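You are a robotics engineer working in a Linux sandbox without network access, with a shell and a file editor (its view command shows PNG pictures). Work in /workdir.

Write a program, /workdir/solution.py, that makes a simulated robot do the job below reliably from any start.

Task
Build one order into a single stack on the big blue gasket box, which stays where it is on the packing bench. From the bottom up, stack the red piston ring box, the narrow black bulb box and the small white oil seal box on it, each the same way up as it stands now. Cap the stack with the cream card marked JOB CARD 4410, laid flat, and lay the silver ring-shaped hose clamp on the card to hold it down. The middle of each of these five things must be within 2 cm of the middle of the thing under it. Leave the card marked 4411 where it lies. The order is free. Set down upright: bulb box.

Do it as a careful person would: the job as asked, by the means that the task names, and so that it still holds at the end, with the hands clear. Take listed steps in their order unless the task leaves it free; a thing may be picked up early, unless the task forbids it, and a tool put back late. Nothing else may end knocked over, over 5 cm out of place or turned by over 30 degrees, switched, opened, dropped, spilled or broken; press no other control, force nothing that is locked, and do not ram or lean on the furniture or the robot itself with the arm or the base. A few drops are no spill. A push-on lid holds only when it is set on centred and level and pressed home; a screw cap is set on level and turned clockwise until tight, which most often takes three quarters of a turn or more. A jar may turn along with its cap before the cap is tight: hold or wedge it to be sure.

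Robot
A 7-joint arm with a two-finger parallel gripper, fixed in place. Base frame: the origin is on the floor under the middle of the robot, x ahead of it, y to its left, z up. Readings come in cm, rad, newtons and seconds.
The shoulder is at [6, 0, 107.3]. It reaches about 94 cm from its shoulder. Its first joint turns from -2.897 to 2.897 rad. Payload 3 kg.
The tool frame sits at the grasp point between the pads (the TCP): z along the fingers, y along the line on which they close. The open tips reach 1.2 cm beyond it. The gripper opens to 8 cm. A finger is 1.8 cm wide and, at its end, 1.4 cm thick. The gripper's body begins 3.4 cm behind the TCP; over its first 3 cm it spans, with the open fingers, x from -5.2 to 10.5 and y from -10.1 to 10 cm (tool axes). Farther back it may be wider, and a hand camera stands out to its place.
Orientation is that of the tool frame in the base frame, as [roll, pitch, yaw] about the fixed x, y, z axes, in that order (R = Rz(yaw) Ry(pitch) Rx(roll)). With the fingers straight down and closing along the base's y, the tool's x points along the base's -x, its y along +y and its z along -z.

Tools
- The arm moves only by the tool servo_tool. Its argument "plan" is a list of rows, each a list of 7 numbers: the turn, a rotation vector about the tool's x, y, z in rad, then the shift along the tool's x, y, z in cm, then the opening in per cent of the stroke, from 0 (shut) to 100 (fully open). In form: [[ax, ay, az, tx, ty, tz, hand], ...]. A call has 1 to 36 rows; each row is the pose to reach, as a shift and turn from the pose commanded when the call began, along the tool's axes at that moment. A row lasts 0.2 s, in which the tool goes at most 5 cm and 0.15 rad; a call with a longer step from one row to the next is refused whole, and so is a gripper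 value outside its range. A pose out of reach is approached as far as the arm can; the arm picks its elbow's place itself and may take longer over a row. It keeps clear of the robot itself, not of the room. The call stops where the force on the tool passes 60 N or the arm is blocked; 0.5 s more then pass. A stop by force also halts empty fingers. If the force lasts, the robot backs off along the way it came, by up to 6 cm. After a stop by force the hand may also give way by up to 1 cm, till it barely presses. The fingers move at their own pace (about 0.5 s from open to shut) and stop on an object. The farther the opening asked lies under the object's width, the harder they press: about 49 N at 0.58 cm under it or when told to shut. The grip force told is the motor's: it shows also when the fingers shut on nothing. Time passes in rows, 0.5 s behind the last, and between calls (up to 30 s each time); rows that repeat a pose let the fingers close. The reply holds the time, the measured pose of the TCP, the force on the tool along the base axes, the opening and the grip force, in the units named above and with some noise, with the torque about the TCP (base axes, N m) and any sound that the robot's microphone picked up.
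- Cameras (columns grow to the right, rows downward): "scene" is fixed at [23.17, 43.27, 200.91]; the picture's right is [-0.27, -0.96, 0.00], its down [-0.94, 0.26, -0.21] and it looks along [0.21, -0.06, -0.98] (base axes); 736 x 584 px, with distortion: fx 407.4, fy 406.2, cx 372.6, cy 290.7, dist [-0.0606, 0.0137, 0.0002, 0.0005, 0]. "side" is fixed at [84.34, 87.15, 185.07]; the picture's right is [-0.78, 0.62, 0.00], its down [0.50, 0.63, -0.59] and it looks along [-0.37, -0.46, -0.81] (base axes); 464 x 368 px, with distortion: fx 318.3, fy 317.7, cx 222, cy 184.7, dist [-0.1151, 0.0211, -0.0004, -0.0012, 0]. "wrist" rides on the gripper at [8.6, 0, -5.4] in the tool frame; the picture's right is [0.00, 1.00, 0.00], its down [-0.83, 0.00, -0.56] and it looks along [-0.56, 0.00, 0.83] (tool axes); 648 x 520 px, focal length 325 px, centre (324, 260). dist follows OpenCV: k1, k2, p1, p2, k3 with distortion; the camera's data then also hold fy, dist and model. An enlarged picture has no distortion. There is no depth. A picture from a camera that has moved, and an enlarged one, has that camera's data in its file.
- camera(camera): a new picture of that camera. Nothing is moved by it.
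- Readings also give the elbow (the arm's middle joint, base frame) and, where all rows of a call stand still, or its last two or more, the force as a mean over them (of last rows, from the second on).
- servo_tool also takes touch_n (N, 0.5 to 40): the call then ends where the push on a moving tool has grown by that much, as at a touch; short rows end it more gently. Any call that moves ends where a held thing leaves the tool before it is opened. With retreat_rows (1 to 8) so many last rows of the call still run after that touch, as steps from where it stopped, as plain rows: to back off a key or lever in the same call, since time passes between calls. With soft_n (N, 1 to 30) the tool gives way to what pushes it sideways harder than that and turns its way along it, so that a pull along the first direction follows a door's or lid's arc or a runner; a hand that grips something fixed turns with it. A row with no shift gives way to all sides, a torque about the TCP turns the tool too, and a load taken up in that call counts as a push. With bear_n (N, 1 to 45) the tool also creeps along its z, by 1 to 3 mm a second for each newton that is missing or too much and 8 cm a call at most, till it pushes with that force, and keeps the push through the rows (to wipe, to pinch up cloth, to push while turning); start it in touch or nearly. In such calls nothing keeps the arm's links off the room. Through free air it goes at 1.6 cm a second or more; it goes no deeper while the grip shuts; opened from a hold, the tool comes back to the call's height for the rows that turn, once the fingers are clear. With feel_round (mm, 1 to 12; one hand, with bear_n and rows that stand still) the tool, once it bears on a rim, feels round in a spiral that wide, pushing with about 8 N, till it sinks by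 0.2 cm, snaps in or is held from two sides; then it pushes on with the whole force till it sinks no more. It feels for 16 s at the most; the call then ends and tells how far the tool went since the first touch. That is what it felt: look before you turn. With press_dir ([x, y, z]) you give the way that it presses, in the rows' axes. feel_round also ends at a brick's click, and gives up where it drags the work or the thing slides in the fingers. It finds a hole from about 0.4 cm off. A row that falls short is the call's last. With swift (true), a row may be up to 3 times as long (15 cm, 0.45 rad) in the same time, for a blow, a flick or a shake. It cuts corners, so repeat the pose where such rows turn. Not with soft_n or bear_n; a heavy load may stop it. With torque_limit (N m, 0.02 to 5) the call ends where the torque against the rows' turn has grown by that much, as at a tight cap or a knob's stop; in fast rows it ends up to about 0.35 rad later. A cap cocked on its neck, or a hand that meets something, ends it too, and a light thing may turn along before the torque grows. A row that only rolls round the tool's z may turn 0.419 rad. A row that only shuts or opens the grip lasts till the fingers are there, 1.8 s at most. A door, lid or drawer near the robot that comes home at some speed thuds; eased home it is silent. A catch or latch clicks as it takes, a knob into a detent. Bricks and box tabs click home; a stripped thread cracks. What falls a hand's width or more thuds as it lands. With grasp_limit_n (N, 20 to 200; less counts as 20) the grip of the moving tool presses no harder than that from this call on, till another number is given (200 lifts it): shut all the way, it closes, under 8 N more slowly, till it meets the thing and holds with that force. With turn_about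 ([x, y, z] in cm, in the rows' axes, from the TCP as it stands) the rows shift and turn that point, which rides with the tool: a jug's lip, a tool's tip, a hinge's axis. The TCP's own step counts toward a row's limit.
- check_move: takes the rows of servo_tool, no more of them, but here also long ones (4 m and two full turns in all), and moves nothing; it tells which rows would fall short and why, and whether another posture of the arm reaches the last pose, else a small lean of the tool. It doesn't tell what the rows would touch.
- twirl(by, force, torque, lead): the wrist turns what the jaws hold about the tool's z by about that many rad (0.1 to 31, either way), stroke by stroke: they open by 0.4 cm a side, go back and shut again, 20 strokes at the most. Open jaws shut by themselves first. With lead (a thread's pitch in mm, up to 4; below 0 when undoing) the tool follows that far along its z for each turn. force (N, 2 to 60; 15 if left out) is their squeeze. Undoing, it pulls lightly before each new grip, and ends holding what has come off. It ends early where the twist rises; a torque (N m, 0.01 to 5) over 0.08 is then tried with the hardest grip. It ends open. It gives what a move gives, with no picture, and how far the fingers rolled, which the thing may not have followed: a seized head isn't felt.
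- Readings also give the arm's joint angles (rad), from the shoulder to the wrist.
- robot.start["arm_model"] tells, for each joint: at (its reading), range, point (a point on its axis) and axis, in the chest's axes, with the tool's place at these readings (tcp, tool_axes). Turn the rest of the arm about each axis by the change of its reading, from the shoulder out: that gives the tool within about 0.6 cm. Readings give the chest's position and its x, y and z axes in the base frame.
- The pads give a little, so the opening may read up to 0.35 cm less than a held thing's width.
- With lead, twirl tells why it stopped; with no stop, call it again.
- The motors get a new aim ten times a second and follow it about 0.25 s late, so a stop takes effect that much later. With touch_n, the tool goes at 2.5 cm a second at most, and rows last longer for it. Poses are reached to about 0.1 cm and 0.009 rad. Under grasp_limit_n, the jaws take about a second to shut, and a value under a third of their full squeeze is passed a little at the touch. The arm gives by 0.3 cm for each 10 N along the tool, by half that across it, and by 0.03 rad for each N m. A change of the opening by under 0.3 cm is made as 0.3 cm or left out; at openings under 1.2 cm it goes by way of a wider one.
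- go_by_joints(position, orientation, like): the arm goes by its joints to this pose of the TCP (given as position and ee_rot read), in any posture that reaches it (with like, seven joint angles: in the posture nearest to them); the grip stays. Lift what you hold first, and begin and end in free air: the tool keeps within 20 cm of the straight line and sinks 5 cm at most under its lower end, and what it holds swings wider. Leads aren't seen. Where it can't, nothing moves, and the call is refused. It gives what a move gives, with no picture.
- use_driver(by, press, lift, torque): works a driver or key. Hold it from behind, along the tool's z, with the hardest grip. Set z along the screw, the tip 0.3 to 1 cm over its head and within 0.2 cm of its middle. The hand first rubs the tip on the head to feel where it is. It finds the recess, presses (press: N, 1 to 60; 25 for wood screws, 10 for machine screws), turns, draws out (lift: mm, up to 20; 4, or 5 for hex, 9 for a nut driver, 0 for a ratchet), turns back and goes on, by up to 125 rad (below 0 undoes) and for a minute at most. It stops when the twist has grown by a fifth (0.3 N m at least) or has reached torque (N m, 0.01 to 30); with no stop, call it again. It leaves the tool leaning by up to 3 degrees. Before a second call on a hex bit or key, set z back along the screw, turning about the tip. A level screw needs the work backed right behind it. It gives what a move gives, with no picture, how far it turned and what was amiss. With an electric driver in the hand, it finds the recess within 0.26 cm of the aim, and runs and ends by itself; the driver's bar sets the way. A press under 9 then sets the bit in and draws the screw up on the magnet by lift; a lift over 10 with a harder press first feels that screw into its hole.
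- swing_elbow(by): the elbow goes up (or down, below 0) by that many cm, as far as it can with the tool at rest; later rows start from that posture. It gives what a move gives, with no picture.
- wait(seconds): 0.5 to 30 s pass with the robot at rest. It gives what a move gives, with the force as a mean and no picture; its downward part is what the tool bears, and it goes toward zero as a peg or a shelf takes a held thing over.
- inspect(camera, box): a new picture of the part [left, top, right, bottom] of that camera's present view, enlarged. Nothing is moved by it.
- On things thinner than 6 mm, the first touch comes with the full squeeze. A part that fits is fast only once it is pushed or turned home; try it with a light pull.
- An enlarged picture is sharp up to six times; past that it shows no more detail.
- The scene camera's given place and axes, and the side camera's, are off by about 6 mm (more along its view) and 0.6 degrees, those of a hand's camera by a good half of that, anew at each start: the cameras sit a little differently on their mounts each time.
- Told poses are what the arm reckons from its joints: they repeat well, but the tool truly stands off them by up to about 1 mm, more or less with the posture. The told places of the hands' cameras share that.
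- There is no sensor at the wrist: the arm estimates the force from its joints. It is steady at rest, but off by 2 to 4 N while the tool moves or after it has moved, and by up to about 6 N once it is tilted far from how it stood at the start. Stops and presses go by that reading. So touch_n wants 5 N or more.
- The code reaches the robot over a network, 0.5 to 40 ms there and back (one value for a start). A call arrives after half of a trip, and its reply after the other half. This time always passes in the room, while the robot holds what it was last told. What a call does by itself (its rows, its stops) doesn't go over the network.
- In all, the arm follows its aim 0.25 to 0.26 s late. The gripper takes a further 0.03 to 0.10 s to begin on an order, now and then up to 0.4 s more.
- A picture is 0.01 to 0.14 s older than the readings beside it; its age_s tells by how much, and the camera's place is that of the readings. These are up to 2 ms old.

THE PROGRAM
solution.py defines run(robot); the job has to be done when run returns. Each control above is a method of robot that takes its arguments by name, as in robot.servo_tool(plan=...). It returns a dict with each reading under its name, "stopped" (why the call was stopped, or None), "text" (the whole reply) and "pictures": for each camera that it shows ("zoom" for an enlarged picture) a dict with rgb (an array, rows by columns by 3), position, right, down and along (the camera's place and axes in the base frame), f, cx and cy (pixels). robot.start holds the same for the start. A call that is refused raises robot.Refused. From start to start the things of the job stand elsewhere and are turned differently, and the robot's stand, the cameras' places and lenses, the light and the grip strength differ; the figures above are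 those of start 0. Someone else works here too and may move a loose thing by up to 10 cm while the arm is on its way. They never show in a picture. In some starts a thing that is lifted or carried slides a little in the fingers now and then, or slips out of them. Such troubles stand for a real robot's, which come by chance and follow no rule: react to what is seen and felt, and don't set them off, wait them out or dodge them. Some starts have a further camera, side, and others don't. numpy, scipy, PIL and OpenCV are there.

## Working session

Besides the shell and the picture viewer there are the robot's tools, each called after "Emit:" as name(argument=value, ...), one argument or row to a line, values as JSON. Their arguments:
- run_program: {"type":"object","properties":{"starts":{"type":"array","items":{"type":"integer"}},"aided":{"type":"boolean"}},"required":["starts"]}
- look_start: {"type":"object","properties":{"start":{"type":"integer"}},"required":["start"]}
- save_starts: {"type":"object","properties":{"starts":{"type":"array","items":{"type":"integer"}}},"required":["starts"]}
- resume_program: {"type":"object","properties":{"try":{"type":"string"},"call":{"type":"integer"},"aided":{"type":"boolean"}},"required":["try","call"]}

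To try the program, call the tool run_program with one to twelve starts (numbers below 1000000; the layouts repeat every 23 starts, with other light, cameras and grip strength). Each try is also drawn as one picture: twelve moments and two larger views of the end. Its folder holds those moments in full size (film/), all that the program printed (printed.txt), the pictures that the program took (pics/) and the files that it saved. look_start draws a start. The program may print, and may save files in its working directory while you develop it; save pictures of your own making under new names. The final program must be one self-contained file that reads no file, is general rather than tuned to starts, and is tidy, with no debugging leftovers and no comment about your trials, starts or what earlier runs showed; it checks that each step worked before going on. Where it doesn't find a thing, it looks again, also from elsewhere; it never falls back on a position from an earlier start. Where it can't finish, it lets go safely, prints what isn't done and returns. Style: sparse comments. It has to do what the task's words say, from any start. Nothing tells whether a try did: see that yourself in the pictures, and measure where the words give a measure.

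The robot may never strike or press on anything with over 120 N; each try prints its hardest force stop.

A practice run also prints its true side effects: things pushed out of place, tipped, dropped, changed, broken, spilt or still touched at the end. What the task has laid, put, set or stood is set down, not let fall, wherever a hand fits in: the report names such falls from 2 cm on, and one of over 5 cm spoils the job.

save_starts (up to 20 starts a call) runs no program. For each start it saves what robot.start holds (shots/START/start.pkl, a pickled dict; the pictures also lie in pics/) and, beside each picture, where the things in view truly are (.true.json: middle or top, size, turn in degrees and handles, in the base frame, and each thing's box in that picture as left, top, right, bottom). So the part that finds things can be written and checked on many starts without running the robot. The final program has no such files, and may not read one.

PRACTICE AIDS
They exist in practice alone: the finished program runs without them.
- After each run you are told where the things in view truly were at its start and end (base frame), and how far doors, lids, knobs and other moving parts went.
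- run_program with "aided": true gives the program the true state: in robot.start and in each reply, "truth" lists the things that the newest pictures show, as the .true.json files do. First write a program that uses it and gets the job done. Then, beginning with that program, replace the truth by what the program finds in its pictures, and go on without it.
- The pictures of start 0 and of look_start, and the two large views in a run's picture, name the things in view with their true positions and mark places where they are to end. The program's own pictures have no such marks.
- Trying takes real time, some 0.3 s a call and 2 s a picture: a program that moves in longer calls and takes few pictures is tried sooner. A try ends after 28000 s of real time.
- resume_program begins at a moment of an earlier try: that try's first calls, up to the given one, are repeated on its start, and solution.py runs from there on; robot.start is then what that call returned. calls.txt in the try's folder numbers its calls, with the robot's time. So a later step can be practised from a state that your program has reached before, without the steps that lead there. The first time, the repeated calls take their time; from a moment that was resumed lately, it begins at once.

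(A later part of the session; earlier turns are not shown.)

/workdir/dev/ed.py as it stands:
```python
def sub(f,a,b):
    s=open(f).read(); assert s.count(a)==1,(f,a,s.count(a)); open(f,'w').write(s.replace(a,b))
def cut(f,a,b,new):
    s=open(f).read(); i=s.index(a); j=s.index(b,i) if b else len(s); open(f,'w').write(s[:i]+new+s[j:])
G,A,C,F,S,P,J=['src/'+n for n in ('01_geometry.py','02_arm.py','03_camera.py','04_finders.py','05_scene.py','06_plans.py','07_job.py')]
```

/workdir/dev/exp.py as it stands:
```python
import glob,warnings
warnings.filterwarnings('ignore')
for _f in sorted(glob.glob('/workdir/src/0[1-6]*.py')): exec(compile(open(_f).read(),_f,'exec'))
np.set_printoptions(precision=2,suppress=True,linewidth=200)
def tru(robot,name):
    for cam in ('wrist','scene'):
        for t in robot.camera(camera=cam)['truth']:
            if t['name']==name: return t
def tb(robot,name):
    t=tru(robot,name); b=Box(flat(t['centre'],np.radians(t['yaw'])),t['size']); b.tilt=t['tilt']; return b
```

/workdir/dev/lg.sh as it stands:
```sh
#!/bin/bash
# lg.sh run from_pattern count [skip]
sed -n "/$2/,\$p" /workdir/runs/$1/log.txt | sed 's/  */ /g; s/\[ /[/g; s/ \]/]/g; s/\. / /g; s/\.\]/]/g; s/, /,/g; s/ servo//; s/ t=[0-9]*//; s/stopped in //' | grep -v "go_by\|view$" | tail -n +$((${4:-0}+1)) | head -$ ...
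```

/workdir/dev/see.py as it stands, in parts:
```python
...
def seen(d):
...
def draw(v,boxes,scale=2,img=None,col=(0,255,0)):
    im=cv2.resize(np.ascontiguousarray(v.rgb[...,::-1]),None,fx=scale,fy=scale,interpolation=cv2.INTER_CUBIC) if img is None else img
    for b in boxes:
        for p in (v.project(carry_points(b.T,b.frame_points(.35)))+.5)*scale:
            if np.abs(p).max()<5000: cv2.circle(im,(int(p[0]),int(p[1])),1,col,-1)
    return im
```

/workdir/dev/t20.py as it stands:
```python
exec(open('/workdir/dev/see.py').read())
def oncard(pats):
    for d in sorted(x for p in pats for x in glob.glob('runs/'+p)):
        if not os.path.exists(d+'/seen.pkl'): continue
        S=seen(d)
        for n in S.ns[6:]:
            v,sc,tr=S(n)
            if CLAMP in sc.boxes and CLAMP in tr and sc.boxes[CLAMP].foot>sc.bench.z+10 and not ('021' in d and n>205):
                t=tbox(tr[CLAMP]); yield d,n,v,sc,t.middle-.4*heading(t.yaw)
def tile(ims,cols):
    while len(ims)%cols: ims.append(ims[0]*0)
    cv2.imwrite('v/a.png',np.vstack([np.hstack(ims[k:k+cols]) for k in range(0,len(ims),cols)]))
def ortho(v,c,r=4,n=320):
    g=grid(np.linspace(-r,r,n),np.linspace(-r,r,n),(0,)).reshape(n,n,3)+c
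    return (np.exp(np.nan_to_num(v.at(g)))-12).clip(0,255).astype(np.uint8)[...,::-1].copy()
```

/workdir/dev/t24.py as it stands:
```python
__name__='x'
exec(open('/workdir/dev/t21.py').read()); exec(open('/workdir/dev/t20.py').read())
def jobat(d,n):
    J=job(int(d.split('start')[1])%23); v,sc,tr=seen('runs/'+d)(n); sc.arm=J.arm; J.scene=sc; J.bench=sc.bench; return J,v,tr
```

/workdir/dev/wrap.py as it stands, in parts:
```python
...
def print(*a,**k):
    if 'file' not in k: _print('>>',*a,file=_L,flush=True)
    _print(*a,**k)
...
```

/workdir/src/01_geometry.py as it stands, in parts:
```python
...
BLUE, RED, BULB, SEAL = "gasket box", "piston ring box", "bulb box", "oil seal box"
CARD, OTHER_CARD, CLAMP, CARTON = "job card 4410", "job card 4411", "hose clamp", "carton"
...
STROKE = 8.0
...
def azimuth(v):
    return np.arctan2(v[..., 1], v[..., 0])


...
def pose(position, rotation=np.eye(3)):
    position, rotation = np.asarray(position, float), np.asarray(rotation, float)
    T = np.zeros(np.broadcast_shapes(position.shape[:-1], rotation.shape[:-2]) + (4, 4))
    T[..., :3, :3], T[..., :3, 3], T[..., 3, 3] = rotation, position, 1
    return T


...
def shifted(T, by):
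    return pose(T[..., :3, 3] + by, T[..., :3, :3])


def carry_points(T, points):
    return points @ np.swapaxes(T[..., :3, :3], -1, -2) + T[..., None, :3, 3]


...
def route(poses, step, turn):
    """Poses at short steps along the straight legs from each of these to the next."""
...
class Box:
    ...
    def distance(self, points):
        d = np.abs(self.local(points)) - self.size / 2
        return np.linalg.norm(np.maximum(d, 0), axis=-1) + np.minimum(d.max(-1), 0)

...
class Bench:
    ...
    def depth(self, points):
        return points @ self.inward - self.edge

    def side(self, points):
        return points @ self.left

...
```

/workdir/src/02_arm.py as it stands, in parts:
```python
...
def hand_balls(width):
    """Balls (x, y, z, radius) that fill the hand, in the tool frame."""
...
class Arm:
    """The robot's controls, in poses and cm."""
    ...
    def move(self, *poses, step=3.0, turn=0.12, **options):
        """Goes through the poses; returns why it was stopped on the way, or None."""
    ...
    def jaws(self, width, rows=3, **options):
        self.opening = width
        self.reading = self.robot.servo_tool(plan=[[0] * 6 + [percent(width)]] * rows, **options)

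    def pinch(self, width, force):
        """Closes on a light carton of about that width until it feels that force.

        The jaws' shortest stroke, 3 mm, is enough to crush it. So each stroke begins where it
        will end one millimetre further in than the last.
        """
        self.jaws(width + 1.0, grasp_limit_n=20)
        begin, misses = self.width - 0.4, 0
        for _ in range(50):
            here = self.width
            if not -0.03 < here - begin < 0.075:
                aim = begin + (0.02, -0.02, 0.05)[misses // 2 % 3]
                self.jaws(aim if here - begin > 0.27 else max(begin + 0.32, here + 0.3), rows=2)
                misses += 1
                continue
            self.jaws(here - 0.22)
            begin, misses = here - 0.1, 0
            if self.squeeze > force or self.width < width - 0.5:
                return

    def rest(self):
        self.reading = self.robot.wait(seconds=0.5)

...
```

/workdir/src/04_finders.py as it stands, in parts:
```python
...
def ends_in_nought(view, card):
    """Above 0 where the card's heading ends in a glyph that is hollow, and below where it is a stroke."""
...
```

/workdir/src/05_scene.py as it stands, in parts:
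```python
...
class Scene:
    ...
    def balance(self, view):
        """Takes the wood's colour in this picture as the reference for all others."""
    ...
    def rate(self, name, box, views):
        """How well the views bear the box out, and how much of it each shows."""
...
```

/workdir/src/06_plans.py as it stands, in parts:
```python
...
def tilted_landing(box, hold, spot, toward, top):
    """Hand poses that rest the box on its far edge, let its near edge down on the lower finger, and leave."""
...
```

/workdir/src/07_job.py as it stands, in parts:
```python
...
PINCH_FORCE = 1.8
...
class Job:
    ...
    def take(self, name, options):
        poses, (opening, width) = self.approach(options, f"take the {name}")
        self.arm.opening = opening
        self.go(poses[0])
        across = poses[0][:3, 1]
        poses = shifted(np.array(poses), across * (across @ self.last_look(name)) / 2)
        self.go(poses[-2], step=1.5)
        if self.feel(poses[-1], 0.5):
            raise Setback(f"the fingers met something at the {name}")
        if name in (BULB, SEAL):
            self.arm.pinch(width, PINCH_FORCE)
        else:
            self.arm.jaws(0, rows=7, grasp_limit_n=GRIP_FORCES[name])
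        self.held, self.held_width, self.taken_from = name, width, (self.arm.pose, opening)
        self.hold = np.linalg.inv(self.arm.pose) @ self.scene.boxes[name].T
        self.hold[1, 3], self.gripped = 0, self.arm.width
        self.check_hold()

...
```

Emit:
run_program(
  starts=[78,83,71,77,80,81,82,86,87,88,89,90],
  aided=true,
)

```text
start 78: the program ran to its end; ended at 448 s after 300 calls; force stops 0; side effects: none; picture: runs/039_start78/film.png
truly, at the start (base frame, cm): piston ring box middle [81.7, 15.6, 90.5], turned -167.0 degrees; gasket set box middle [56.7, 41.4, 90.7], turned 11.0 degrees; bulb box middle [42.4, 75.5, 93.0], turned 92.0 degrees; oil seal box middle [36.8, 54.0, 90.5], turned 27.0 degrees; job card middle [27.1, 75.3, 89.0], turned -41.0 degrees; hose clamp middle [17.3, 68.8, 89.6], turned -118.0 degrees
truly, at the end (base frame, cm): piston ring box middle [56.8, 41.3, 94.0], turned 157.0 degrees; gasket set box middle [56.7, 41.5, 90.7], turned 11.0 degrees; bulb box middle [56.9, 41.4, 99.5], turned 92.0 degrees; oil seal box middle [57.0, 41.4, 105.0], turned 70.0 degrees; job card middle [57.0, 41.4, 106.5], turned -36.0 degrees; hose clamp middle [56.9, 41.0, 107.1], turned -110.0 degrees
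truly, parts that move: packing bench top centre drawer slides from 0 (shut) to 400 (open) mm: 0 at the start, 0 to 0 on the way, 0 at the end; label printer print button slides from 0 (shut) to 6 (open) mm: -0 at the start, -0 to -0 on the way, -0 at the end; label printer lid turns from 0 (shut) to 95 (open) degrees: -0 at the start, -0 to -0 on the way, -0 at the end; packing bench middle centre drawer slides from 0 (shut) to 400 (open) mm: 0 at the start, 0 to 0 on the way, 0 at the end; packing bench top right drawer slides from 0 (shut) to 400 (open) mm: 0 at the start, 0 to 0 on the way, 0 at the end; packing bench top left drawer slides from 0 (shut) to 400 (open) mm: 0 at the start, 0 to 0 on the way, 0 at the end; packing bench middle left drawer slides from 0 (shut) to 400 (open) mm: 0 at the start, 0 to 0 on the way, 0 at the end
Trying again: the oil seal box isn't in the hand.
Trying again: the hose clamp seems to have been moved.
Not done: []

start 83: the program ran to its end; ended at 432 s after 248 calls; force stops 0; side effects: none; picture: runs/039_start83/film.png
truly, at the start (base frame, cm): piston ring box middle [85.9, 18.8, 89.0], turned -164.0 degrees; gasket set box middle [64.2, 45.4, 89.2], turned 131.0 degrees; bulb box middle [35.5, 71.1, 91.5], turned 138.0 degrees; oil seal box middle [37.5, 84.6, 89.0], turned 138.0 degrees; job card middle [22.0, 83.3, 87.5], turned -38.0 degrees; hose clamp middle [49.2, 68.4, 88.1], turned -9.0 degrees
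truly, at the end (base frame, cm): piston ring box middle [64.7, 46.3, 92.5], turned -129.0 degrees; gasket set box middle [64.0, 45.5, 89.2], turned 131.0 degrees; bulb box middle [64.7, 46.3, 98.0], turned 116.0 degrees; oil seal box middle [64.7, 46.2, 103.5], turned 73.0 degrees; job card middle [64.8, 46.2, 105.0], turned -33.0 degrees; hose clamp middle [65.7, 46.6, 105.6], turned 9.0 degrees
truly, parts that move: label printer print button slides from 0 (shut) to 6 (open) mm: -0 at the start, -0 to -0 on the way, -0 at the end; parcel scale platform slides from -1 (shut) to 8 (open) mm: -0 at the start, -0 to -0 on the way, -0 at the end; packing bench top right drawer slides from 0 (shut) to 400 (open) mm: 0 at the start, 0 to 0 on the way, 0 at the end; label printer lid turns from 0 (shut) to 95 (open) degrees: -0 at the start, -0 to -0 on the way, -0 at the end; packing bench top left drawer slides from 0 (shut) to 400 (open) mm: 0 at the start, 0 to 0 on the way, 0 at the end; packing bench top centre drawer slides from 0 (shut) to 400 (open) mm: 0 at the start, 0 to 0 on the way, 0 at the end
Trying again: the oil seal box seems to have been moved.
Trying again: the job card 4410 seems to have been moved.
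Trying again: the hose clamp seems to have been moved.
Not done: []

start 71: the program ran to its end; ended at 672 s after 582 calls; force stops 0; side effects: none; picture: runs/039_start71/film.png
truly, at the start (base frame, cm): piston ring box middle [81.9, 20.8, 90.1], turned -56.0 degrees; gasket set box middle [60.1, 40.1, 90.4], turned 7.0 degrees; bulb box middle [21.3, 69.2, 92.6], turned -168.0 degrees; oil seal box middle [49.6, 62.2, 90.1], turned 107.0 degrees; job card middle [28.8, 76.4, 88.7], turned -42.0 degrees; hose clamp middle [38.1, 70.6, 89.2], turned -44.0 degrees
truly, at the end (base frame, cm): piston ring box middle [60.2, 40.3, 93.6], turned -33.0 degrees; gasket set box middle [60.1, 40.1, 90.4], turned 7.0 degrees; bulb box middle [60.2, 40.3, 99.1], turned -168.0 degrees; oil seal box middle [49.6, 62.2, 90.1], turned 107.0 degrees; job card middle [28.8, 76.4, 88.7], turned -42.0 degrees; hose clamp middle [38.1, 70.6, 89.2], turned -44.0 degrees; shipping box middle [68.1, 70.9, 95.1], turned -42.0 degrees
truly, parts that move: packing bench top centre drawer slides from 0 (shut) to 400 (open) mm: 0 at the start, 0 to 0 on the way, 0 at the end; label printer print button slides from 0 (shut) to 6 (open) mm: -0 at the start, -0 to -0 on the way, -0 at the end; label printer lid turns from 0 (shut) to 95 (open) degrees: -0 at the start, -0 to -0 on the way, -0 at the end; packing bench middle centre drawer slides from 0 (shut) to 400 (open) mm: 0 at the start, 0 to 0 on the way, 0 at the end; packing bench top left drawer slides from 0 (shut) to 400 (open) mm: 0 at the start, 0 to 0 on the way, 0 at the end; packing bench middle left drawer slides from 0 (shut) to 400 (open) mm: 0 at the start, 0 to 0 on the way, 0 at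 the end; packing bench bottom centre drawer slides from 0 (shut) to 400 (open) mm: 0 at the start, 0 to 0 on the way, 0 at the end
Trying again: the bulb box isn't in the hand.
Trying again: the bulb box isn't in the hand.
Trying again: the bulb box isn't in the hand.
Trying again: the bulb box isn't in the hand.
Trying again: the oil seal box isn't in the hand.
Trying again: the oil seal box isn't in the hand.
Trying again: the oil seal box isn't in the hand.
Not done: ['oil seal box', 'job card 4410', 'hose clamp']

start 77: the program ran to its end; ended at 331 s after 195 calls; force stops 1, the hardest at 60 N; side effects: none; picture: runs/039_start77/film.png
truly, at the start (base frame, cm): piston ring box middle [75.5, 10.3, 88.6], turned -174.0 degrees; gasket set box middle [61.0, 23.8, 88.8], turned -117.0 degrees; bulb box middle [50.9, 45.4, 91.1], turned 140.0 degrees; oil seal box middle [29.9, 49.6, 88.6], turned 71.0 degrees; job card middle [36.1, 61.1, 87.1], turned -51.0 degrees; hose clamp middle [41.1, 46.4, 87.7], turned 160.0 degrees
truly, at the end (base frame, cm): piston ring box middle [61.0, 23.6, 92.1], turned 153.0 degrees; gasket set box middle [61.0, 23.8, 88.8], turned -117.0 degrees; bulb box middle [61.1, 23.9, 97.6], turned 140.0 degrees; oil seal box middle [61.0, 23.9, 103.1], turned 60.0 degrees; job card middle [61.0, 23.9, 104.6], turned -50.0 degrees; hose clamp middle [60.6, 24.0, 105.2], turned 164.0 degrees; shipping box middle [74.0, 49.4, 93.6], turned -51.0 degrees
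truly, parts that move: label printer print button slides from 0 (shut) to 6 (open) mm: -0 at the start, -0 to -0 on the way, -0 at the end; label printer lid turns from 0 (shut) to 95 (open) degrees: -0 at the start, -0 to -0 on the way, -0 at the end; packing bench top centre drawer slides from 0 (shut) to 400 (open) mm: 0 at the start, 0 to 0 on the way, 0 at the end; packing bench middle centre drawer slides from 0 (shut) to 400 (open) mm: 0 at the start, 0 to 0 on the way, 0 at the end; packing bench bottom centre drawer slides from 0 (shut) to 400 (open) mm: 0 at the start, 0 to 0 on the way, 0 at the end; packing bench top left drawer slides from 0 (shut) to 400 (open) mm: 0 at the start, 0 to 0 on the way, 0 at the end; packing bench middle left drawer slides from 0 (shut) to 400 (open) mm: 0 at the start, 0 to 0 on the way, 0 at the end
Trying again: a move was cut short (stopped in row 19: the force on the tool passed its limit at 60 N (the readings are from after the stop); the commanded pose is now the measured one).
Not done: []

start 80: the program ran to its end; ended at 389 s after 233 calls; force stops 0; side effects: none; picture: runs/039_start80/film.png
truly, at the start (base frame, cm): piston ring box middle [82.2, 6.8, 89.3], turned -97.0 degrees; gasket set box middle [53.6, 33.9, 89.5], turned 78.0 degrees; bulb box middle [47.8, 52.9, 91.8], turned 97.0 degrees; oil seal box middle [36.2, 46.6, 89.3], turned 85.0 degrees; job card middle [30.1, 68.2, 87.8], turned -49.0 degrees; hose clamp middle [27.2, 61.8, 88.4], turned -57.0 degrees
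truly, at the end (base frame, cm): piston ring box middle [53.8, 34.6, 92.8], turned -105.0 degrees; gasket set box middle [53.6, 33.9, 89.5], turned 78.0 degrees; bulb box middle [53.8, 34.6, 98.3], turned 97.0 degrees; oil seal box middle [53.8, 34.6, 103.8], turned 62.0 degrees; job card middle [53.8, 34.7, 105.3], turned -45.0 degrees; hose clamp middle [54.0, 34.4, 105.9], turned -56.0 degrees; shipping box middle [68.4, 57.8, 94.3], turned -49.0 degrees
truly, parts that move: label printer print button slides from 0 (shut) to 6 (open) mm: -0 at the start, -0 to -0 on the way, -0 at the end; label printer lid turns from 0 (shut) to 95 (open) degrees: -0 at the start, -0 to -0 on the way, -0 at the end; packing bench top centre drawer slides from 0 (shut) to 400 (open) mm: 0 at the start, 0 to 0 on the way, 0 at the end; packing bench middle centre drawer slides from 0 (shut) to 400 (open) mm: 0 at the start, 0 to 0 on the way, 0 at the end; packing bench top right drawer slides from 0 (shut) to 400 (open) mm: 0 at the start, 0 to 0 on the way, 0 at the end; packing bench top left drawer slides from 0 (shut) to 400 (open) mm: 0 at the start, 0 to 0 on the way, 0 at the end; packing bench middle left drawer slides from 0 (shut) to 400 (open) mm: 0 at the start, 0 to 0 on the way, 0 at the end
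Trying again: the hose clamp seems to have been moved.
Not done: []

start 81: the program ran to its end; ended at 354 s after 214 calls; force stops 0; side effects: none; picture: runs/039_start81/film.png
truly, at the start (base frame, cm): piston ring box middle [80.7, 21.3, 88.6], turned -15.0 degrees; gasket set box middle [57.5, 34.6, 88.8], turned -137.0 degrees; bulb box middle [44.3, 55.0, 91.1], turned 11.0 degrees; oil seal box middle [36.4, 47.0, 88.6], turned 165.0 degrees; job card middle [24.2, 72.1, 87.1], turned -41.0 degrees; hose clamp middle [32.1, 62.8, 87.7], turned 86.0 degrees
truly, at the end (base frame, cm): piston ring box middle [57.5, 34.6, 92.1], turned 11.0 degrees; gasket set box middle [57.5, 34.6, 88.8], turned -137.0 degrees; bulb box middle [57.5, 34.7, 97.6], turned 10.0 degrees; oil seal box middle [57.5, 34.7, 103.1], turned 161.0 degrees; job card middle [57.5, 34.7, 104.6], turned -36.0 degrees; hose clamp middle [57.5, 35.2, 105.2], turned 86.0 degrees; shipping box middle [63.5, 67.3, 93.6], turned -41.0 degrees
truly, parts that move: label printer print button slides from 0 (shut) to 6 (open) mm: -0 at the start, -0 to -0 on the way, -0 at the end; label printer lid turns from 0 (shut) to 95 (open) degrees: -0 at the start, -0 to -0 on the way, -0 at the end; packing bench top centre drawer slides from 0 (shut) to 400 (open) mm: 0 at the start, 0 to 0 on the way, 0 at the end; packing bench top left drawer slides from 0 (shut) to 400 (open) mm: 0 at the start, 0 to 0 on the way, 0 at the end
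Not done: []

start 82: the program ran to its end; ended at 287 s after 188 calls; force stops 0; side effects: none; picture: runs/039_start82/film.png
truly, at the start (base frame, cm): piston ring box middle [79.1, 11.9, 89.4], turned 37.0 degrees; gasket set box middle [52.3, 30.3, 89.6], turned -38.0 degrees; bulb box middle [22.6, 65.9, 91.9], turned 142.0 degrees; oil seal box middle [32.8, 49.0, 89.4], turned -163.0 degrees; job card middle [17.3, 74.3, 87.9], turned -43.0 degrees; hose clamp middle [29.4, 71.9, 88.5], turned 149.0 degrees
truly, at the end (base frame, cm): piston ring box middle [52.1, 30.1, 92.9], turned 81.0 degrees; gasket set box middle [52.3, 30.3, 89.6], turned -38.0 degrees; bulb box middle [52.1, 30.0, 98.4], turned 142.0 degrees; oil seal box middle [52.1, 30.1, 103.9], turned 158.0 degrees; job card middle [17.3, 74.3, 87.9], turned -43.0 degrees; hose clamp middle [29.4, 71.9, 88.5], turned 149.0 degrees; job card middle [4.8, 85.8, 87.9], turned -43.0 degrees; tested stamp middle [37.2, 91.4, 91.8], turned -43.0 degrees; scrap stamp middle [30.5, 97.5, 91.8], turned -43.0 degrees
truly, parts that move: packing bench top centre drawer slides from 0 (shut) to 400 (open) mm: 0 at the start, 0 to 0 on the way, 0 at the end; label printer print button slides from 0 (shut) to 6 (open) mm: -0 at the start, -0 to -0 on the way, -0 at the end; label printer lid turns from 0 (shut) to 95 (open) degrees: -0 at the start, -0 to -0 on the way, -0 at the end; packing bench top right drawer slides from 0 (shut) to 400 (open) mm: 0 at the start, 0 to 0 on the way, 0 at the end; parcel scale platform slides from -1 (shut) to 8 (open) mm: -0 at the start, -0 to -0 on the way, -0 at the end; packing bench middle right drawer slides from 0 (shut)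 to 400 (open) mm: 0 at the start, 0 to 0 on the way, 0 at the end; packing bench middle centre drawer slides from 0 (shut) to 400 (open) mm: 0 at the start, 0 to 0 on the way, 0 at the end; packing bench top left drawer slides from 0 (shut) to 400 (open) mm: 0 at the start, 0 to 0 on the way, 0 at the end
Trying again: no way to slide the job card 4410.
Trying again: no way to slide the job card 4410.
Trying again: no way to slide the job card 4410.
Trying again: no way to slide the job card 4410.
Trying again: no way to slide the job card 4410.
Trying again: no way to slide the job card 4410.
Trying again: no way to slide the job card 4410.
Trying again: no way to slide the job card 4410.
Trying again: no way to slide the job card 4410.
Trying again: no way to slide the job card 4410.
Trying again: no way to slide the job card 4410.
Trying again: no way to slide the job card 4410.
Trying again: no way to slide the job card 4410.
Not done: ['job card 4410', 'hose clamp']

start 86: the program ran to its end; ended at 656 s after 569 calls; force stops 0; side effects: none; picture: runs/039_start86/film.png
truly, at the start (base frame, cm): piston ring box middle [66.3, -46.1, 90.2], turned 152.0 degrees; gasket set box middle [67.7, -27.0, 90.5], turned -157.0 degrees; bulb box middle [74.5, 18.8, 92.7], turned 66.0 degrees; oil seal box middle [56.3, 11.5, 90.2], turned 39.0 degrees; job card middle [63.9, 30.2, 88.8], turned -83.0 degrees; hose clamp middle [55.8, 0.4, 89.3], turned -59.0 degrees
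truly, at the end (base frame, cm): piston ring box middle [68.1, -27.0, 93.7], turned 106.0 degrees; gasket set box middle [67.7, -27.0, 90.5], turned -157.0 degrees; bulb box middle [68.2, -27.0, 99.2], turned 66.0 degrees; oil seal box middle [56.3, 11.5, 90.2], turned 39.0 degrees; job card middle [63.9, 30.2, 88.8], turned -83.0 degrees; hose clamp middle [55.8, 0.4, 89.3], turned -59.0 degrees; shipping box middle [89.5, 0.0, 95.2], turned -83.0 degrees; label printer print button middle [94.3, -48.4, 98.5], slid to -0.0 (shut 0.0, open 0.6); label printer lid middle [107.2, -40.3, 103.3], turned to -0.0 degrees (shut 0.0, open 95.0)
truly, parts that move: label printer print button slides from 0 (shut) to 6 (open) mm: -0 at the start, -0 to -0 on the way, -0 at the end; label printer lid turns from 0 (shut) to 95 (open) degrees: -0 at the start, -0 to -0 on the way, -0 at the end; packing bench top centre drawer slides from 0 (shut) to 400 (open) mm: 0 at the start, 0 to 0 on the way, 0 at the end
Trying again: the oil seal box isn't in the hand.
Trying again: the oil seal box isn't in the hand.
Trying again: the oil seal box isn't in the hand.
Trying again: the oil seal box isn't in the hand.
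Trying again: the oil seal box isn't in the hand.
Trying again: the oil seal box isn't in the hand.
Trying again: the oil seal box isn't in the hand.
Not done: ['oil seal box', 'job card 4410', 'hose clamp']

start 87: the program ran to its end; ended at 364 s after 210 calls; force stops 0; side effects: none; picture: runs/039_start87/film.png
truly, at the start (base frame, cm): piston ring box middle [85.0, 10.1, 89.2], turned 159.0 degrees; gasket set box middle [61.8, 28.3, 89.4], turned -81.0 degrees; bulb box middle [32.2, 56.1, 91.7], turned 54.0 degrees; oil seal box middle [41.2, 39.6, 89.2], turned 171.0 degrees; job card middle [34.2, 64.2, 87.7], turned -45.0 degrees; hose clamp middle [53.8, 53.2, 88.3], turned 14.0 degrees
truly, at the end (base frame, cm): piston ring box middle [61.6, 28.2, 92.7], turned -135.0 degrees; gasket set box middle [61.8, 28.3, 89.4], turned -81.0 degrees; bulb box middle [61.5, 28.2, 98.2], turned 53.0 degrees; oil seal box middle [61.5, 28.2, 103.7], turned 156.0 degrees; job card middle [61.5, 28.2, 105.2], turned -38.0 degrees; hose clamp middle [61.9, 28.3, 105.8], turned 14.0 degrees; shipping box middle [73.1, 56.4, 94.2], turned -45.0 degrees
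truly, parts that move: label printer print button slides from 0 (shut) to 6 (open) mm: -0 at the start, -0 to -0 on the way, -0 at the end; label printer lid turns from 0 (shut) to 95 (open) degrees: -0 at the start, -0 to -0 on the way, -0 at the end; packing bench top centre drawer slides from 0 (shut) to 400 (open) mm: 0 at the start, 0 to 0 on the way, 0 at the end; packing bench middle centre drawer slides from 0 (shut) to 400 (open) mm: 0 at the start, 0 to 0 on the way, 0 at the end; packing bench top right drawer slides from 0 (shut) to 400 (open) mm: 0 at the start, 0 to 0 on the way, 0 at the end; packing bench top left drawer slides from 0 (shut) to 400 (open) mm: 0 at the start, 0 to 0 on the way, 0 at the end; packing bench middle left drawer slides from 0 (shut) to 400 (open) mm: 0 at the start, 0 to 0 on the way, 0 at the end; packing bench bottom centre drawer slides from 0 (shut) to 400 (open) mm: 0 at the start, 0 to 0 on the way, 0 at the end
Trying again: the hose clamp seems to have been moved.
Not done: []

start 88: the program ran to its end; ended at 427 s after 257 calls; force stops 0; side effects: none; picture: runs/039_start88/film.png
truly, at the start (base frame, cm): piston ring box middle [69.7, 16.9, 90.0], turned 84.0 degrees; gasket set box middle [49.2, 29.2, 90.2], turned -81.0 degrees; bulb box middle [31.6, 67.5, 92.5], turned 5.0 degrees; oil seal box middle [30.1, 40.2, 90.0], turned 114.0 degrees; job card middle [24.2, 62.5, 88.5], turned -45.0 degrees; hose clamp middle [34.1, 57.8, 89.1], turned -19.0 degrees
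truly, at the end (base frame, cm): piston ring box middle [49.0, 29.0, 93.5], turned 96.0 degrees; gasket set box middle [49.2, 29.2, 90.2], turned -81.0 degrees; bulb box middle [48.9, 29.0, 99.0], turned 5.0 degrees; oil seal box middle [49.0, 29.0, 104.5], turned 156.0 degrees; job card middle [49.0, 29.0, 106.0], turned -55.0 degrees; hose clamp middle [49.3, 28.9, 106.6], turned -19.0 degrees; shipping box middle [63.1, 54.5, 95.0], turned -45.0 degrees
truly, parts that move: label printer print button slides from 0 (shut) to 6 (open) mm: -0 at the start, -0 to -0 on the way, -0 at the end; label printer lid turns from 0 (shut) to 95 (open) degrees: -0 at the start, -0 to -0 on the way, -0 at the end; packing bench top centre drawer slides from 0 (shut) to 400 (open) mm: 0 at the start, 0 to 0 on the way, 0 at the end; packing bench middle centre drawer slides from 0 (shut) to 400 (open) mm: 0 at the start, 0 to 0 on the way, 0 at the end; packing bench bottom centre drawer slides from 0 (shut) to 400 (open) mm: 0 at the start, 0 to 0 on the way, 0 at the end; packing bench middle left drawer slides from 0 (shut) to 400 (open) mm: 0 at the start, 0 to 0 on the way, 0 at the end; packing bench top left drawer slides from 0 (shut) to 400 (open) mm: 0 at the start, 0 to 0 on the way, 0 at the end
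Trying again: no way to carry the piston ring box.
Trying again: the job card 4410 seems to have been moved.
Not done: []

start 89: the program ran to its end; ended at 372 s after 222 calls; force stops 0; side effects: none; picture: runs/039_start89/film.png
truly, at the start (base frame, cm): piston ring box middle [78.2, 10.1, 88.9], turned -84.0 degrees; gasket set box middle [59.2, 31.9, 89.2], turned 121.0 degrees; bulb box middle [24.0, 65.4, 91.4], turned -138.0 degrees; oil seal box middle [29.4, 53.4, 88.9], turned -68.0 degrees; job card middle [19.9, 75.0, 87.4], turned -47.0 degrees; hose clamp middle [31.9, 63.7, 88.0], turned -109.0 degrees
truly, at the end (base frame, cm): piston ring box middle [59.1, 31.6, 92.4], turned -120.0 degrees; gasket set box middle [59.2, 31.9, 89.2], turned 121.0 degrees; bulb box middle [59.0, 31.6, 97.9], turned -138.0 degrees; oil seal box middle [59.1, 31.7, 103.4], turned -26.0 degrees; job card middle [59.0, 31.7, 104.9], turned -43.0 degrees; hose clamp middle [58.9, 31.4, 105.6], turned -112.0 degrees; shipping box middle [58.5, 65.7, 93.9], turned -47.0 degrees
truly, parts that move: packing bench top centre drawer slides from 0 (shut) to 400 (open) mm: 0 at the start, 0 to 0 on the way, 0 at the end; label printer print button slides from 0 (shut) to 6 (open) mm: -0 at the start, -0 to -0 on the way, -0 at the end; label printer lid turns from 0 (shut) to 95 (open) degrees: -0 at the start, -0 to -0 on the way, -0 at the end; parcel scale platform slides from -1 (shut) to 8 (open) mm: -0 at the start, -0 to -0 on the way, -0 at the end; packing bench top right drawer slides from 0 (shut) to 400 (open) mm: 0 at the start, 0 to 0 on the way, 0 at the end; packing bench top left drawer slides from 0 (shut) to 400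 (open) mm: 0 at the start, 0 to 0 on the way, 0 at the end
Trying again: a move was cut short (stopped in row 5: the held thing left the tool; the commanded pose is now the measured one).
Not done: []

start 90: the program ran to its end; ended at 349 s after 202 calls; force stops 0; side effects: none; picture: runs/039_start90/film.png
truly, at the start (base frame, cm): piston ring box middle [76.3, 1.2, 90.5], turned 138.0 degrees; gasket set box middle [52.9, 23.7, 90.7], turned 118.0 degrees; bulb box middle [30.7, 45.7, 93.0], turned 118.0 degrees; oil seal box middle [37.1, 34.6, 90.5], turned 60.0 degrees; job card middle [26.9, 64.5, 89.0], turned -48.0 degrees; hose clamp middle [42.8, 47.7, 89.6], turned -175.0 degrees
truly, at the end (base frame, cm): piston ring box middle [52.9, 23.5, 94.0], turned -160.0 degrees; gasket set box middle [52.9, 23.7, 90.7], turned 118.0 degrees; bulb box middle [53.0, 23.5, 99.5], turned 118.0 degrees; oil seal box middle [52.9, 23.5, 105.0], turned 62.0 degrees; job card middle [52.9, 23.5, 106.5], turned -65.0 degrees; hose clamp middle [52.5, 23.5, 107.1], turned -175.0 degrees; shipping box middle [65.3, 54.4, 95.5], turned -48.0 degrees
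truly, parts that move: packing bench top centre drawer slides from 0 (shut) to 400 (open) mm: 0 at the start, 0 to 0 on the way, 0 at the end; label printer print button slides from 0 (shut) to 6 (open) mm: -0 at the start, -0 to -0 on the way, -0 at the end; label printer lid turns from 0 (shut) to 95 (open) degrees: -0 at the start, -0 to -0 on the way, -0 at the end; packing bench top left drawer slides from 0 (shut) to 400 (open) mm: 0 at the start, 0 to 0 on the way, 0 at the end; packing bench middle left drawer slides from 0 (shut) to 400 (open) mm: 0 at the start, 0 to 0 on the way, 0 at the end
Not done: []
```

```bash
cd /workdir
for r in 71 86; do dev/lg.sh 039_start$r "take oil" 40 | grep -o "w=[0-9.]* g=[0-9]*" | tr -d 'w=' | tr '\n' ' '; echo; done
cat > dev/ctx.sh <<'E'
#!/bin/bash
# ctx.sh run pattern before after : context round first match
sed 's/  */ /g; s/\[ /[/g; s/ \]/]/g; s/\. / /g; s/\.\]/]/g; s/, /,/g; s/ servo//; s/ t=[0-9]*//; s/stopped in //' /workdir/runs/$1/log.txt | grep -v "go_by" | grep -m1 -B$3 -A$4 "$2" | cut -c1-150
E
chmod +x dev/ctx.sh; dev/ctx.sh 039_start77 "Trying" 9 5; echo; dev/ctx.sh 039_start82 "Trying" 9 0; echo; dev/ctx.sh 039_start88 "Trying" 7 2; echo; dev/ctx.sh 039_start89 "Trying" 7 12
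```

```text
8.00 g0 8.00 g0 8.00 g0 8.00 g0 7.68 g0 8.00 g0 7.68 g0 8.00 g0 7.68 g0 8.00 g0 7.68 g0 8.00 g0 7.68 g0 8.00 g0 7.68 g0 8.00 g0 7.68 g0 8.00 g0 7.68 g0 8.00 g0 7.68 g0 8.00 g0 7.68 g0 8.00 g0 7.68 g0 8.00 g0 7.68 g0 8.00 g0 7.68 g0 8.00 g0 7.68 g0 8.00 g0 7.68 g0 8.00 g0 7.68 g0 8.00 g0 7.68 g0 
7.96 g0 7.96 g0 7.96 g0 7.96 g0 7.66 g0 7.96 g0 7.66 g0 7.96 g0 7.66 g0 7.96 g0 7.66 g0 7.96 g0 7.66 g0 7.96 g0 7.66 g0 7.96 g0 7.66 g0 7.96 g0 7.66 g0 7.96 g0 7.66 g0 7.96 g0 7.66 g0 7.96 g0 7.66 g0 7.96 g0 7.66 g0 7.96 g0 7.66 g0 7.96 g0 7.66 g0 7.96 g0 7.66 g0 7.96 g0 7.66 g0 7.96 g0 7.66 g0 
carry
 choose 8 -> 2 cost 0.31 (least 0.24) q [-0.5 0.62 0.1 2.09 1.8 1.41 -1.17] 0.3s
 #53 n=6 p=[66.6 -5.36 92.76] F=[1 2 -4] w=2.95 g=35 T[69.3,-1.9,92.7] y144 t1 
 #54 n=17 p=[60.07 22.16 99.84] F=[1 0 -2] w=2.95 g=35 T[61.6,25.3,97.2] y155 t38 
 #55 view
 #56 n=21 p=[60.04 22.07 97.42] F=[-6 -3 4] w=2.95 g=35 T[61.6,25.2,94.8] y155 t38 touch=6 STOP row 20: touch
let_go
 #57 n=5 p=[60.02 22.07 97.39] F=[0 1 -2] w=7.99 g=0 T[61.3,24.2,93.9] y153 t23 
 #58 n=25 p=[59.9 21.5 95] F=[2 -1 1] w=7.99 g=0 T[61.0,23.6,92.1] y153 t0 STOP row 19: the force on the tool passed its limit at 60 N (the readings a
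>> Trying again: a move was cut short (row 19: the force on the tool passed its limit at 60 N (the readings are from after the stop); the commanded po
recover
 #59 n=3 p=[59.9 21.5 95] F=[2 -1 1] w=7.99 g=0 T[61.0,23.6,92.1] y153 t0 
 #60 n=6 p=[58.4 19.13 99.14] F=[1 0 -1] w=7.99 g=0 T[61.0,23.6,92.1] y153 t0 
locate bulb box
 #61 n=9 p=[58.43 19.05 120.06] F=[0 0 -2] w=7.99 g=0 T[61.0,23.6,92.1] y153 t0 

 #132 n=4 p=[52.07 29.98 115.96] F=[-3 -1 -3] w=8.00 g=0 T[52.1,30.1,103.9] y158 t0 
 #136 view
locate job card 4410
 #140 view
stack job card 4410
 choose 120 -> 24 cost 2.78 (least 2.40) q [1.8 0.28 0.13 2.51 -1.74 1.54 -1.93] 0.1s
 choose 120 -> 24 cost 3.01 (least 2.41) q [1.98 0.61 0.11 1.93 -1.88 1.44 -2.16] 0.1s
 choose 120 -> 24 cost 1.99 (least 1.59) q [1.89 0.5 0.14 2.14 -1.68 1.59 -2.08] 0.1s
shove job card 4410
>> Trying again: no way to slide the job card 4410.

 #46 n=11 p=[59.33 -5.26 96.22] F=[2 1 0] w=6.60 g=0 T[62.9,3.3,90.0] y59 t0 
last_look piston ring box
 #47 view
 #48 n=5 p=[59.37 -5.34 90.22] F=[-0 2 1] w=6.60 g=0 T[62.9,3.3,90.0] y59 t0 
 #49 n=12 p=[61.21 -0.7 90.24] F=[1 0 1] w=6.60 g=0 T[62.9,3.3,90.0] y59 t0 touch=6 
 #50 n=7 p=[61.2 -0.7 90.21] F=[1 0 1] w=2.99 g=22 T[62.9,3.3,90.2] y59 t1 grasp=38 
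carry
>> Trying again: no way to carry the piston ring box.
recover
put_back

 #185 view
 #186 n=2 p=[32.08 64.05 93.07] F=[0 0 -2] w=6.25 g=0 T[31.9,63.7,88.0] y-109 t0 
 #187 n=10 p=[31.98 64.08 88.77] F=[-1 0 -1] w=6.25 g=0 T[31.9,63.7,88.0] y-109 t0 touch=6 
 #188 n=7 p=[31.98 64.08 88.78] F=[-1 0 -1] w=3.85 g=22 T[31.8,63.7,88.0] y-109 t0 grasp=24 
carry
 choose 16 -> 15 cost 0.15 (least 0.07) q [1.18 0.64 0.01 1.62 -0.01 0.89 -0.02] 0.1s
 #190 n=5 p=[31.96 64.06 92.72] F=[0 -1 -1] w=0.80 g=0 T[32.4,63.5,88.0] y-112 t0 STOP row 5: the held thing left the tool
>> Trying again: a move was cut short (row 5: the held thing left the tool; the commanded pose is now the measured one).
recover
put_back
carry
 choose 1 -> 1 cost 0.27 (least 0.20) q [1.17 0.59 0.02 1.6 -0.01 0.96 -0.02] 0.0s
 #192 n=4 p=[31.93 64.07 95.22] F=[1 0 -1] w=0.03 g=0 T[32.4,63.5,88.0] y-112 t0 
 #193 n=3 p=[31.93 64.07 95.21] F=[1 0 -1] w=6.30 g=0 T[32.4,63.5,88.0] y-112 t0 
 #194 n=6 p=[31.97 64.07 100.24] F=[-1 1 -2] w=6.30 g=0 T[32.4,63.5,88.0] y-112 t0 
locate job card 4410
 #195 n=7 p=[30.15 59.51 115.4] F=[-1 -1 -2] w=6.30 g=0 T[32.4,63.5,88.0] y-112 t0 
 #199 view
locate hose clamp
 #203 view
```

```bash
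cd /workdir && cat > solution.py <<'E'
exec(open('/workdir/dev/exp.py').read())
def run(robot):
    arm=Arm(robot); arm.jaws(5,grasp_limit_n=20)
    for s in (.22,.3,.36,.39,.42,.45,.48,.51,.54,.57,.6,.64):
        o=[]
        for sg in (-1,1,-1,1):
            w=arm.width; arm.jaws(w+sg*s,rows=2); o.append(round(arm.width-w,2))
        print(s,*o,end=' | ')
E
cat > /tmp/a.py <<'E'
exec(open('/workdir/dev/t24.py').read())
def dump(sc):
    print(*[f"{n[:9]}({sc.bench.depth(b.middle):.1f},{sc.bench.side(b.middle):.1f},y{np.degrees(b.yaw-sc.bench.facing):.0f} {b.size})" for n,b in list(sc.boxes.items())+[('clut',c) for c in sc.clutter]])
J,v,tr=jobat('039_start82',140); dump(J.scene)
J,v,tr=jobat('039_start88',47); dump(J.scene)
J,v,tr=jobat('039_start77',55); sc=J.scene; dump(sc)
hold=np.linalg.inv(v.tool)@sc.boxes[RED].T; P=tilted_landing(sc.boxes[RED],hold,sc.boxes[BLUE].middle,azimuth(v.tool[:3,2]),sc.boxes[BLUE].top)
B=hand_balls(8)
for T in route(P[:-1],.6,.06):
    d=sc.boxes[BLUE].distance(carry_points(T,B[:,:3]))-B[:,3]; k=np.argsort(d)[:1]; m=B[:,2]<-3.4
    print(T[:3,3],np.degrees(np.arcsin(-T[2,2])).round(),d[k],B[k],d[m].min().round(2))
E
python /tmp/a.py
```

```text
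carton(38.1,4.7,y0 [22. 30. 13.]) gasket bo(7.4,-18.0,y95 [19.97 14.    3.5 ]) piston ri(7.1,-18.0,y34 [10. 10.  3.]) job card (16.1,54.7,y90 [12.7   7.6   0.05]) oil seal (7.1,-17.9,y21 [7.04 7.07 3.  ]) bulb box(7.1,-18.0,y95 [5. 4. 8.]) hose clam(22.5,26.6,y-107 [3.9 3.9 1.2])
carton(37.9,-5.5,y-0 [22. 30. 13.]) gasket bo(10.4,-13.7,y54 [20.   13.92  3.5 ]) piston ri(1.9,-41.8,y14 [9.87 9.92 3.  ]) job card (16.0,27.5,y90 [12.82  7.71  0.05]) job card (16.0,44.5,y90 [12.7   7.6   0.05]) oil seal (4.5,7.5,y-20 [7.03 7.06 3.  ]) bulb box(24.7,25.9,y-40 [4.8  3.75 8.  ]) hose clam(19.7,17.6,y-75 [3.9 3.9 1.2])
carton(38.1,-8.6,y0 [22. 30. 13.]) gasket bo(11.8,-20.1,y24 [19.99 13.96  3.5 ]) piston ri(13.2,-19.4,y25 [9.88 9.93 3.  ]) job card (16.0,24.5,y90 [12.75  7.65  0.05]) job card (16.0,41.5,y90 [12.7   7.6   0.05]) oil seal (4.0,19.5,y31 [7.01 6.99 3.  ]) bulb box(17.6,3.0,y101 [4.86 3.88 8.  ]) hose clam(10.8,9.6,y121 [3.9 3.9 1.2])
[59.93 22.22 97.33] 37.0 [1.21] [[ 1.2 -9.2 -4.4  1. ]] 1.21
[59.9  22.09 96.88] 37.0 [0.86] [[ 1.2 -9.2 -4.4  1. ]] 0.86
[59.86 21.97 96.42] 37.0 [0.58] [[ 1.2 -9.2 -4.4  1. ]] 0.58
[59.82 21.85 95.97] 37.0 [0.4] [[ 1.2 -9.2 -4.4  1. ]] 0.4
[59.65 21.53 95.84] 40.0 [0.4] [[ 0.7  -5.25  1.    0.2 ]] 1.06
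[59.48 21.22 95.71] 43.0 [0.4] [[ 0.7  -5.25  1.    0.2 ]] 1.72
[59.52 21.3  95.54] 46.0 [0.37] [[ 0.7  -5.25  1.    0.2 ]] 1.95
[59.56 21.37 95.36] 49.0 [0.36] [[ 0.7  -5.25  1.    0.2 ]] 2.19
[59.6  21.45 95.19] 51.0 [0.35] [[ 0.7  -5.25  1.    0.2 ]] 2.43
[59.65 21.53 95.01] 54.0 [0.35] [[ 0.7  -5.25  1.    0.2 ]] 2.66
[59.69 21.6  94.83] 57.0 [0.36] [[ 0.7  -5.25  1.    0.2 ]] 2.9
[59.73 21.68 94.66] 60.0 [0.39] [[ 0.7  -5.25  1.    0.2 ]] 3.13
[59.44 21.16 94.66] 60.0 [0.39] [[ 0.7  -5.25  1.    0.2 ]] 3.46
[59.15 20.63 94.66] 60.0 [0.39] [[ 0.7  -5.25  1.    0.2 ]] 3.7
```

Emit:
resume_program(
  try="039_start71",
  call=4,
)

```text
start 71: the program ran to its end; ended at 58 s after 49 calls; force stops 0; side effects: none; picture: runs/040_start71/film.png
truly, at the start (base frame, cm): piston ring box middle [81.9, 20.8, 90.1], turned -56.0 degrees; gasket set box middle [60.1, 40.1, 90.4], turned 7.0 degrees; bulb box middle [21.3, 69.2, 92.6], turned -168.0 degrees; oil seal box middle [49.6, 62.2, 90.1], turned 107.0 degrees; job card middle [28.8, 76.4, 88.7], turned -42.0 degrees; hose clamp middle [38.1, 70.6, 89.2], turned -44.0 degrees
truly, at the end (base frame, cm): piston ring box middle [81.9, 20.8, 90.1], turned -56.0 degrees; gasket set box middle [60.1, 40.1, 90.4], turned 7.0 degrees; bulb box middle [21.3, 69.2, 92.6], turned -168.0 degrees; oil seal box middle [49.6, 62.2, 90.1], turned 107.0 degrees; job card middle [28.8, 76.4, 88.7], turned -42.0 degrees; hose clamp middle [38.1, 70.6, 89.2], turned -44.0 degrees; shipping box middle [68.1, 70.9, 95.1], turned -42.0 degrees
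0.22 -0.27 0.27 -0.27 0.27 | 0.3 -0.27 0.27 -0.27 0.27 | 0.36 -0.27 0.39 -0.31 0.39 | 0.39 -0.28 0.39 -0.31 0.39 | 0.42 -0.27 0.39 -0.31 0.43 | 0.45 -0.47 0.5 -0.31 0.51 | 0.48 -0.31 0.5 -0.46 0.5 | 0.51 -0.62 0.51 -0.59 0.51 | 0.54 -0.63 0.51 -0.58 0.58 | 0.57 -0.58 0.58 -0.58 0.58 | 0.6 -0.58 0.58 -0.58 0.58 | 0.64 -0.58 0.58 -0.58 0.58 |
```

```bash
cd /workdir && python - <<'E'
exec(open('dev/ed.py').read())
cut(A,'    def pinch','    def rest','''    def pinch(self, width, force):
        """Closes on a light carton of about that width until it feels that force.

        The jaws' shortest stroke, 3 mm, is enough to crush it. So each stroke begins where it
        will end about one millimetre further in than any before.
        """
        self.jaws(width + 1.0, grasp_limit_n=20)
        reached = min(width + 0.3, STROKE - 0.55)
        for _ in range(70):
            here = self.width
            if here - 0.3 < reached - 0.135:
                self.jaws(max(reached + 0.49, here + 0.38), rows=2)
                continue
            self.jaws(here - 0.22)
            reached = min(reached, here - 0.3)
            if self.squeeze > force or self.width < width - 0.6:
                return

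''')
sub(J,'self.arm.pinch(width, PINCH_FORCE)','self.arm.pinch(width + 0.2, PINCH_FORCE)')
E
cat > solution.py <<'E'
exec(open('/workdir/dev/exp.py').read())
def run(robot):
    arm=Arm(robot); arm.opening=8; T=arm.pose
    import pickle; P=pickle.load(open('/tmp/P.pkl','rb'))
    for Q in route(P[1:-1],.6,.06):
        s=arm.move(Q,step=.3,turn=.03); t=[t for t in arm.reading['truth'] if t['name']=='piston ring box'][0]
        print(arm.pose[:3,3],(arm.pose-Q)[:3,3],np.round(arm.reading['force']),t['tilt'],bool(s),arm.joints)
E
cat > /tmp/a.py <<'E'
exec(open('/workdir/dev/t24.py').read())
J,v,tr=jobat('039_start77',55); sc=J.scene
hold=np.linalg.inv(v.tool)@sc.boxes[RED].T; P=tilted_landing(sc.boxes[RED],hold,sc.boxes[BLUE].middle,azimuth(v.tool[:3,2]),sc.boxes[BLUE].top)
pickle.dump(P,open('/tmp/P.pkl','wb'))
S=seen('runs/039_start82'); _,sc,tr=S(S.ns[6]); V=[]; ims=[]
for n in S.ns[:6]:
    v=S(n)[0]; v.T=v.told@sc.mount; sc.balance(v); V.append(v)
wrong=sc.boxes[CARD]; right=Box(shifted(wrong.T,-17*sc.bench.left),wrong.size)
for n in (CARD,SEAL,BULB,CLAMP): sc.boxes.pop(n)
for b in (right,wrong): print(sc.rate(CARD,b,V),[round(sc.rate(CARD,b,[v])[0],2) for v in V],np.array([ends_in_nought(v,b) for v in V]))
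print(ends_in_nought(S(140)[0],wrong))
tile([cv2.resize(draw(v,[],1),None,fx=.8,fy=.8,interpolation=cv2.INTER_AREA) for v in (V[2],V[3],S(140)[0])],3)
E
python /tmp/a.py | sed 's/np.float64//g'; cp /tmp/P.pkl dev/P.pkl; sed -i 's#/tmp/P.pkl#/workdir/dev/P.pkl#' solution.py
```

```text
Traceback (most recent call last):
  File "/tmp/a.py", line 8, in <module>
    wrong=sc.boxes[CARD]; right=Box(shifted(wrong.T,-17*sc.bench.left),wrong.size)
          ~~~~~~~~^^^^^^
KeyError: 'job card 4410'
```

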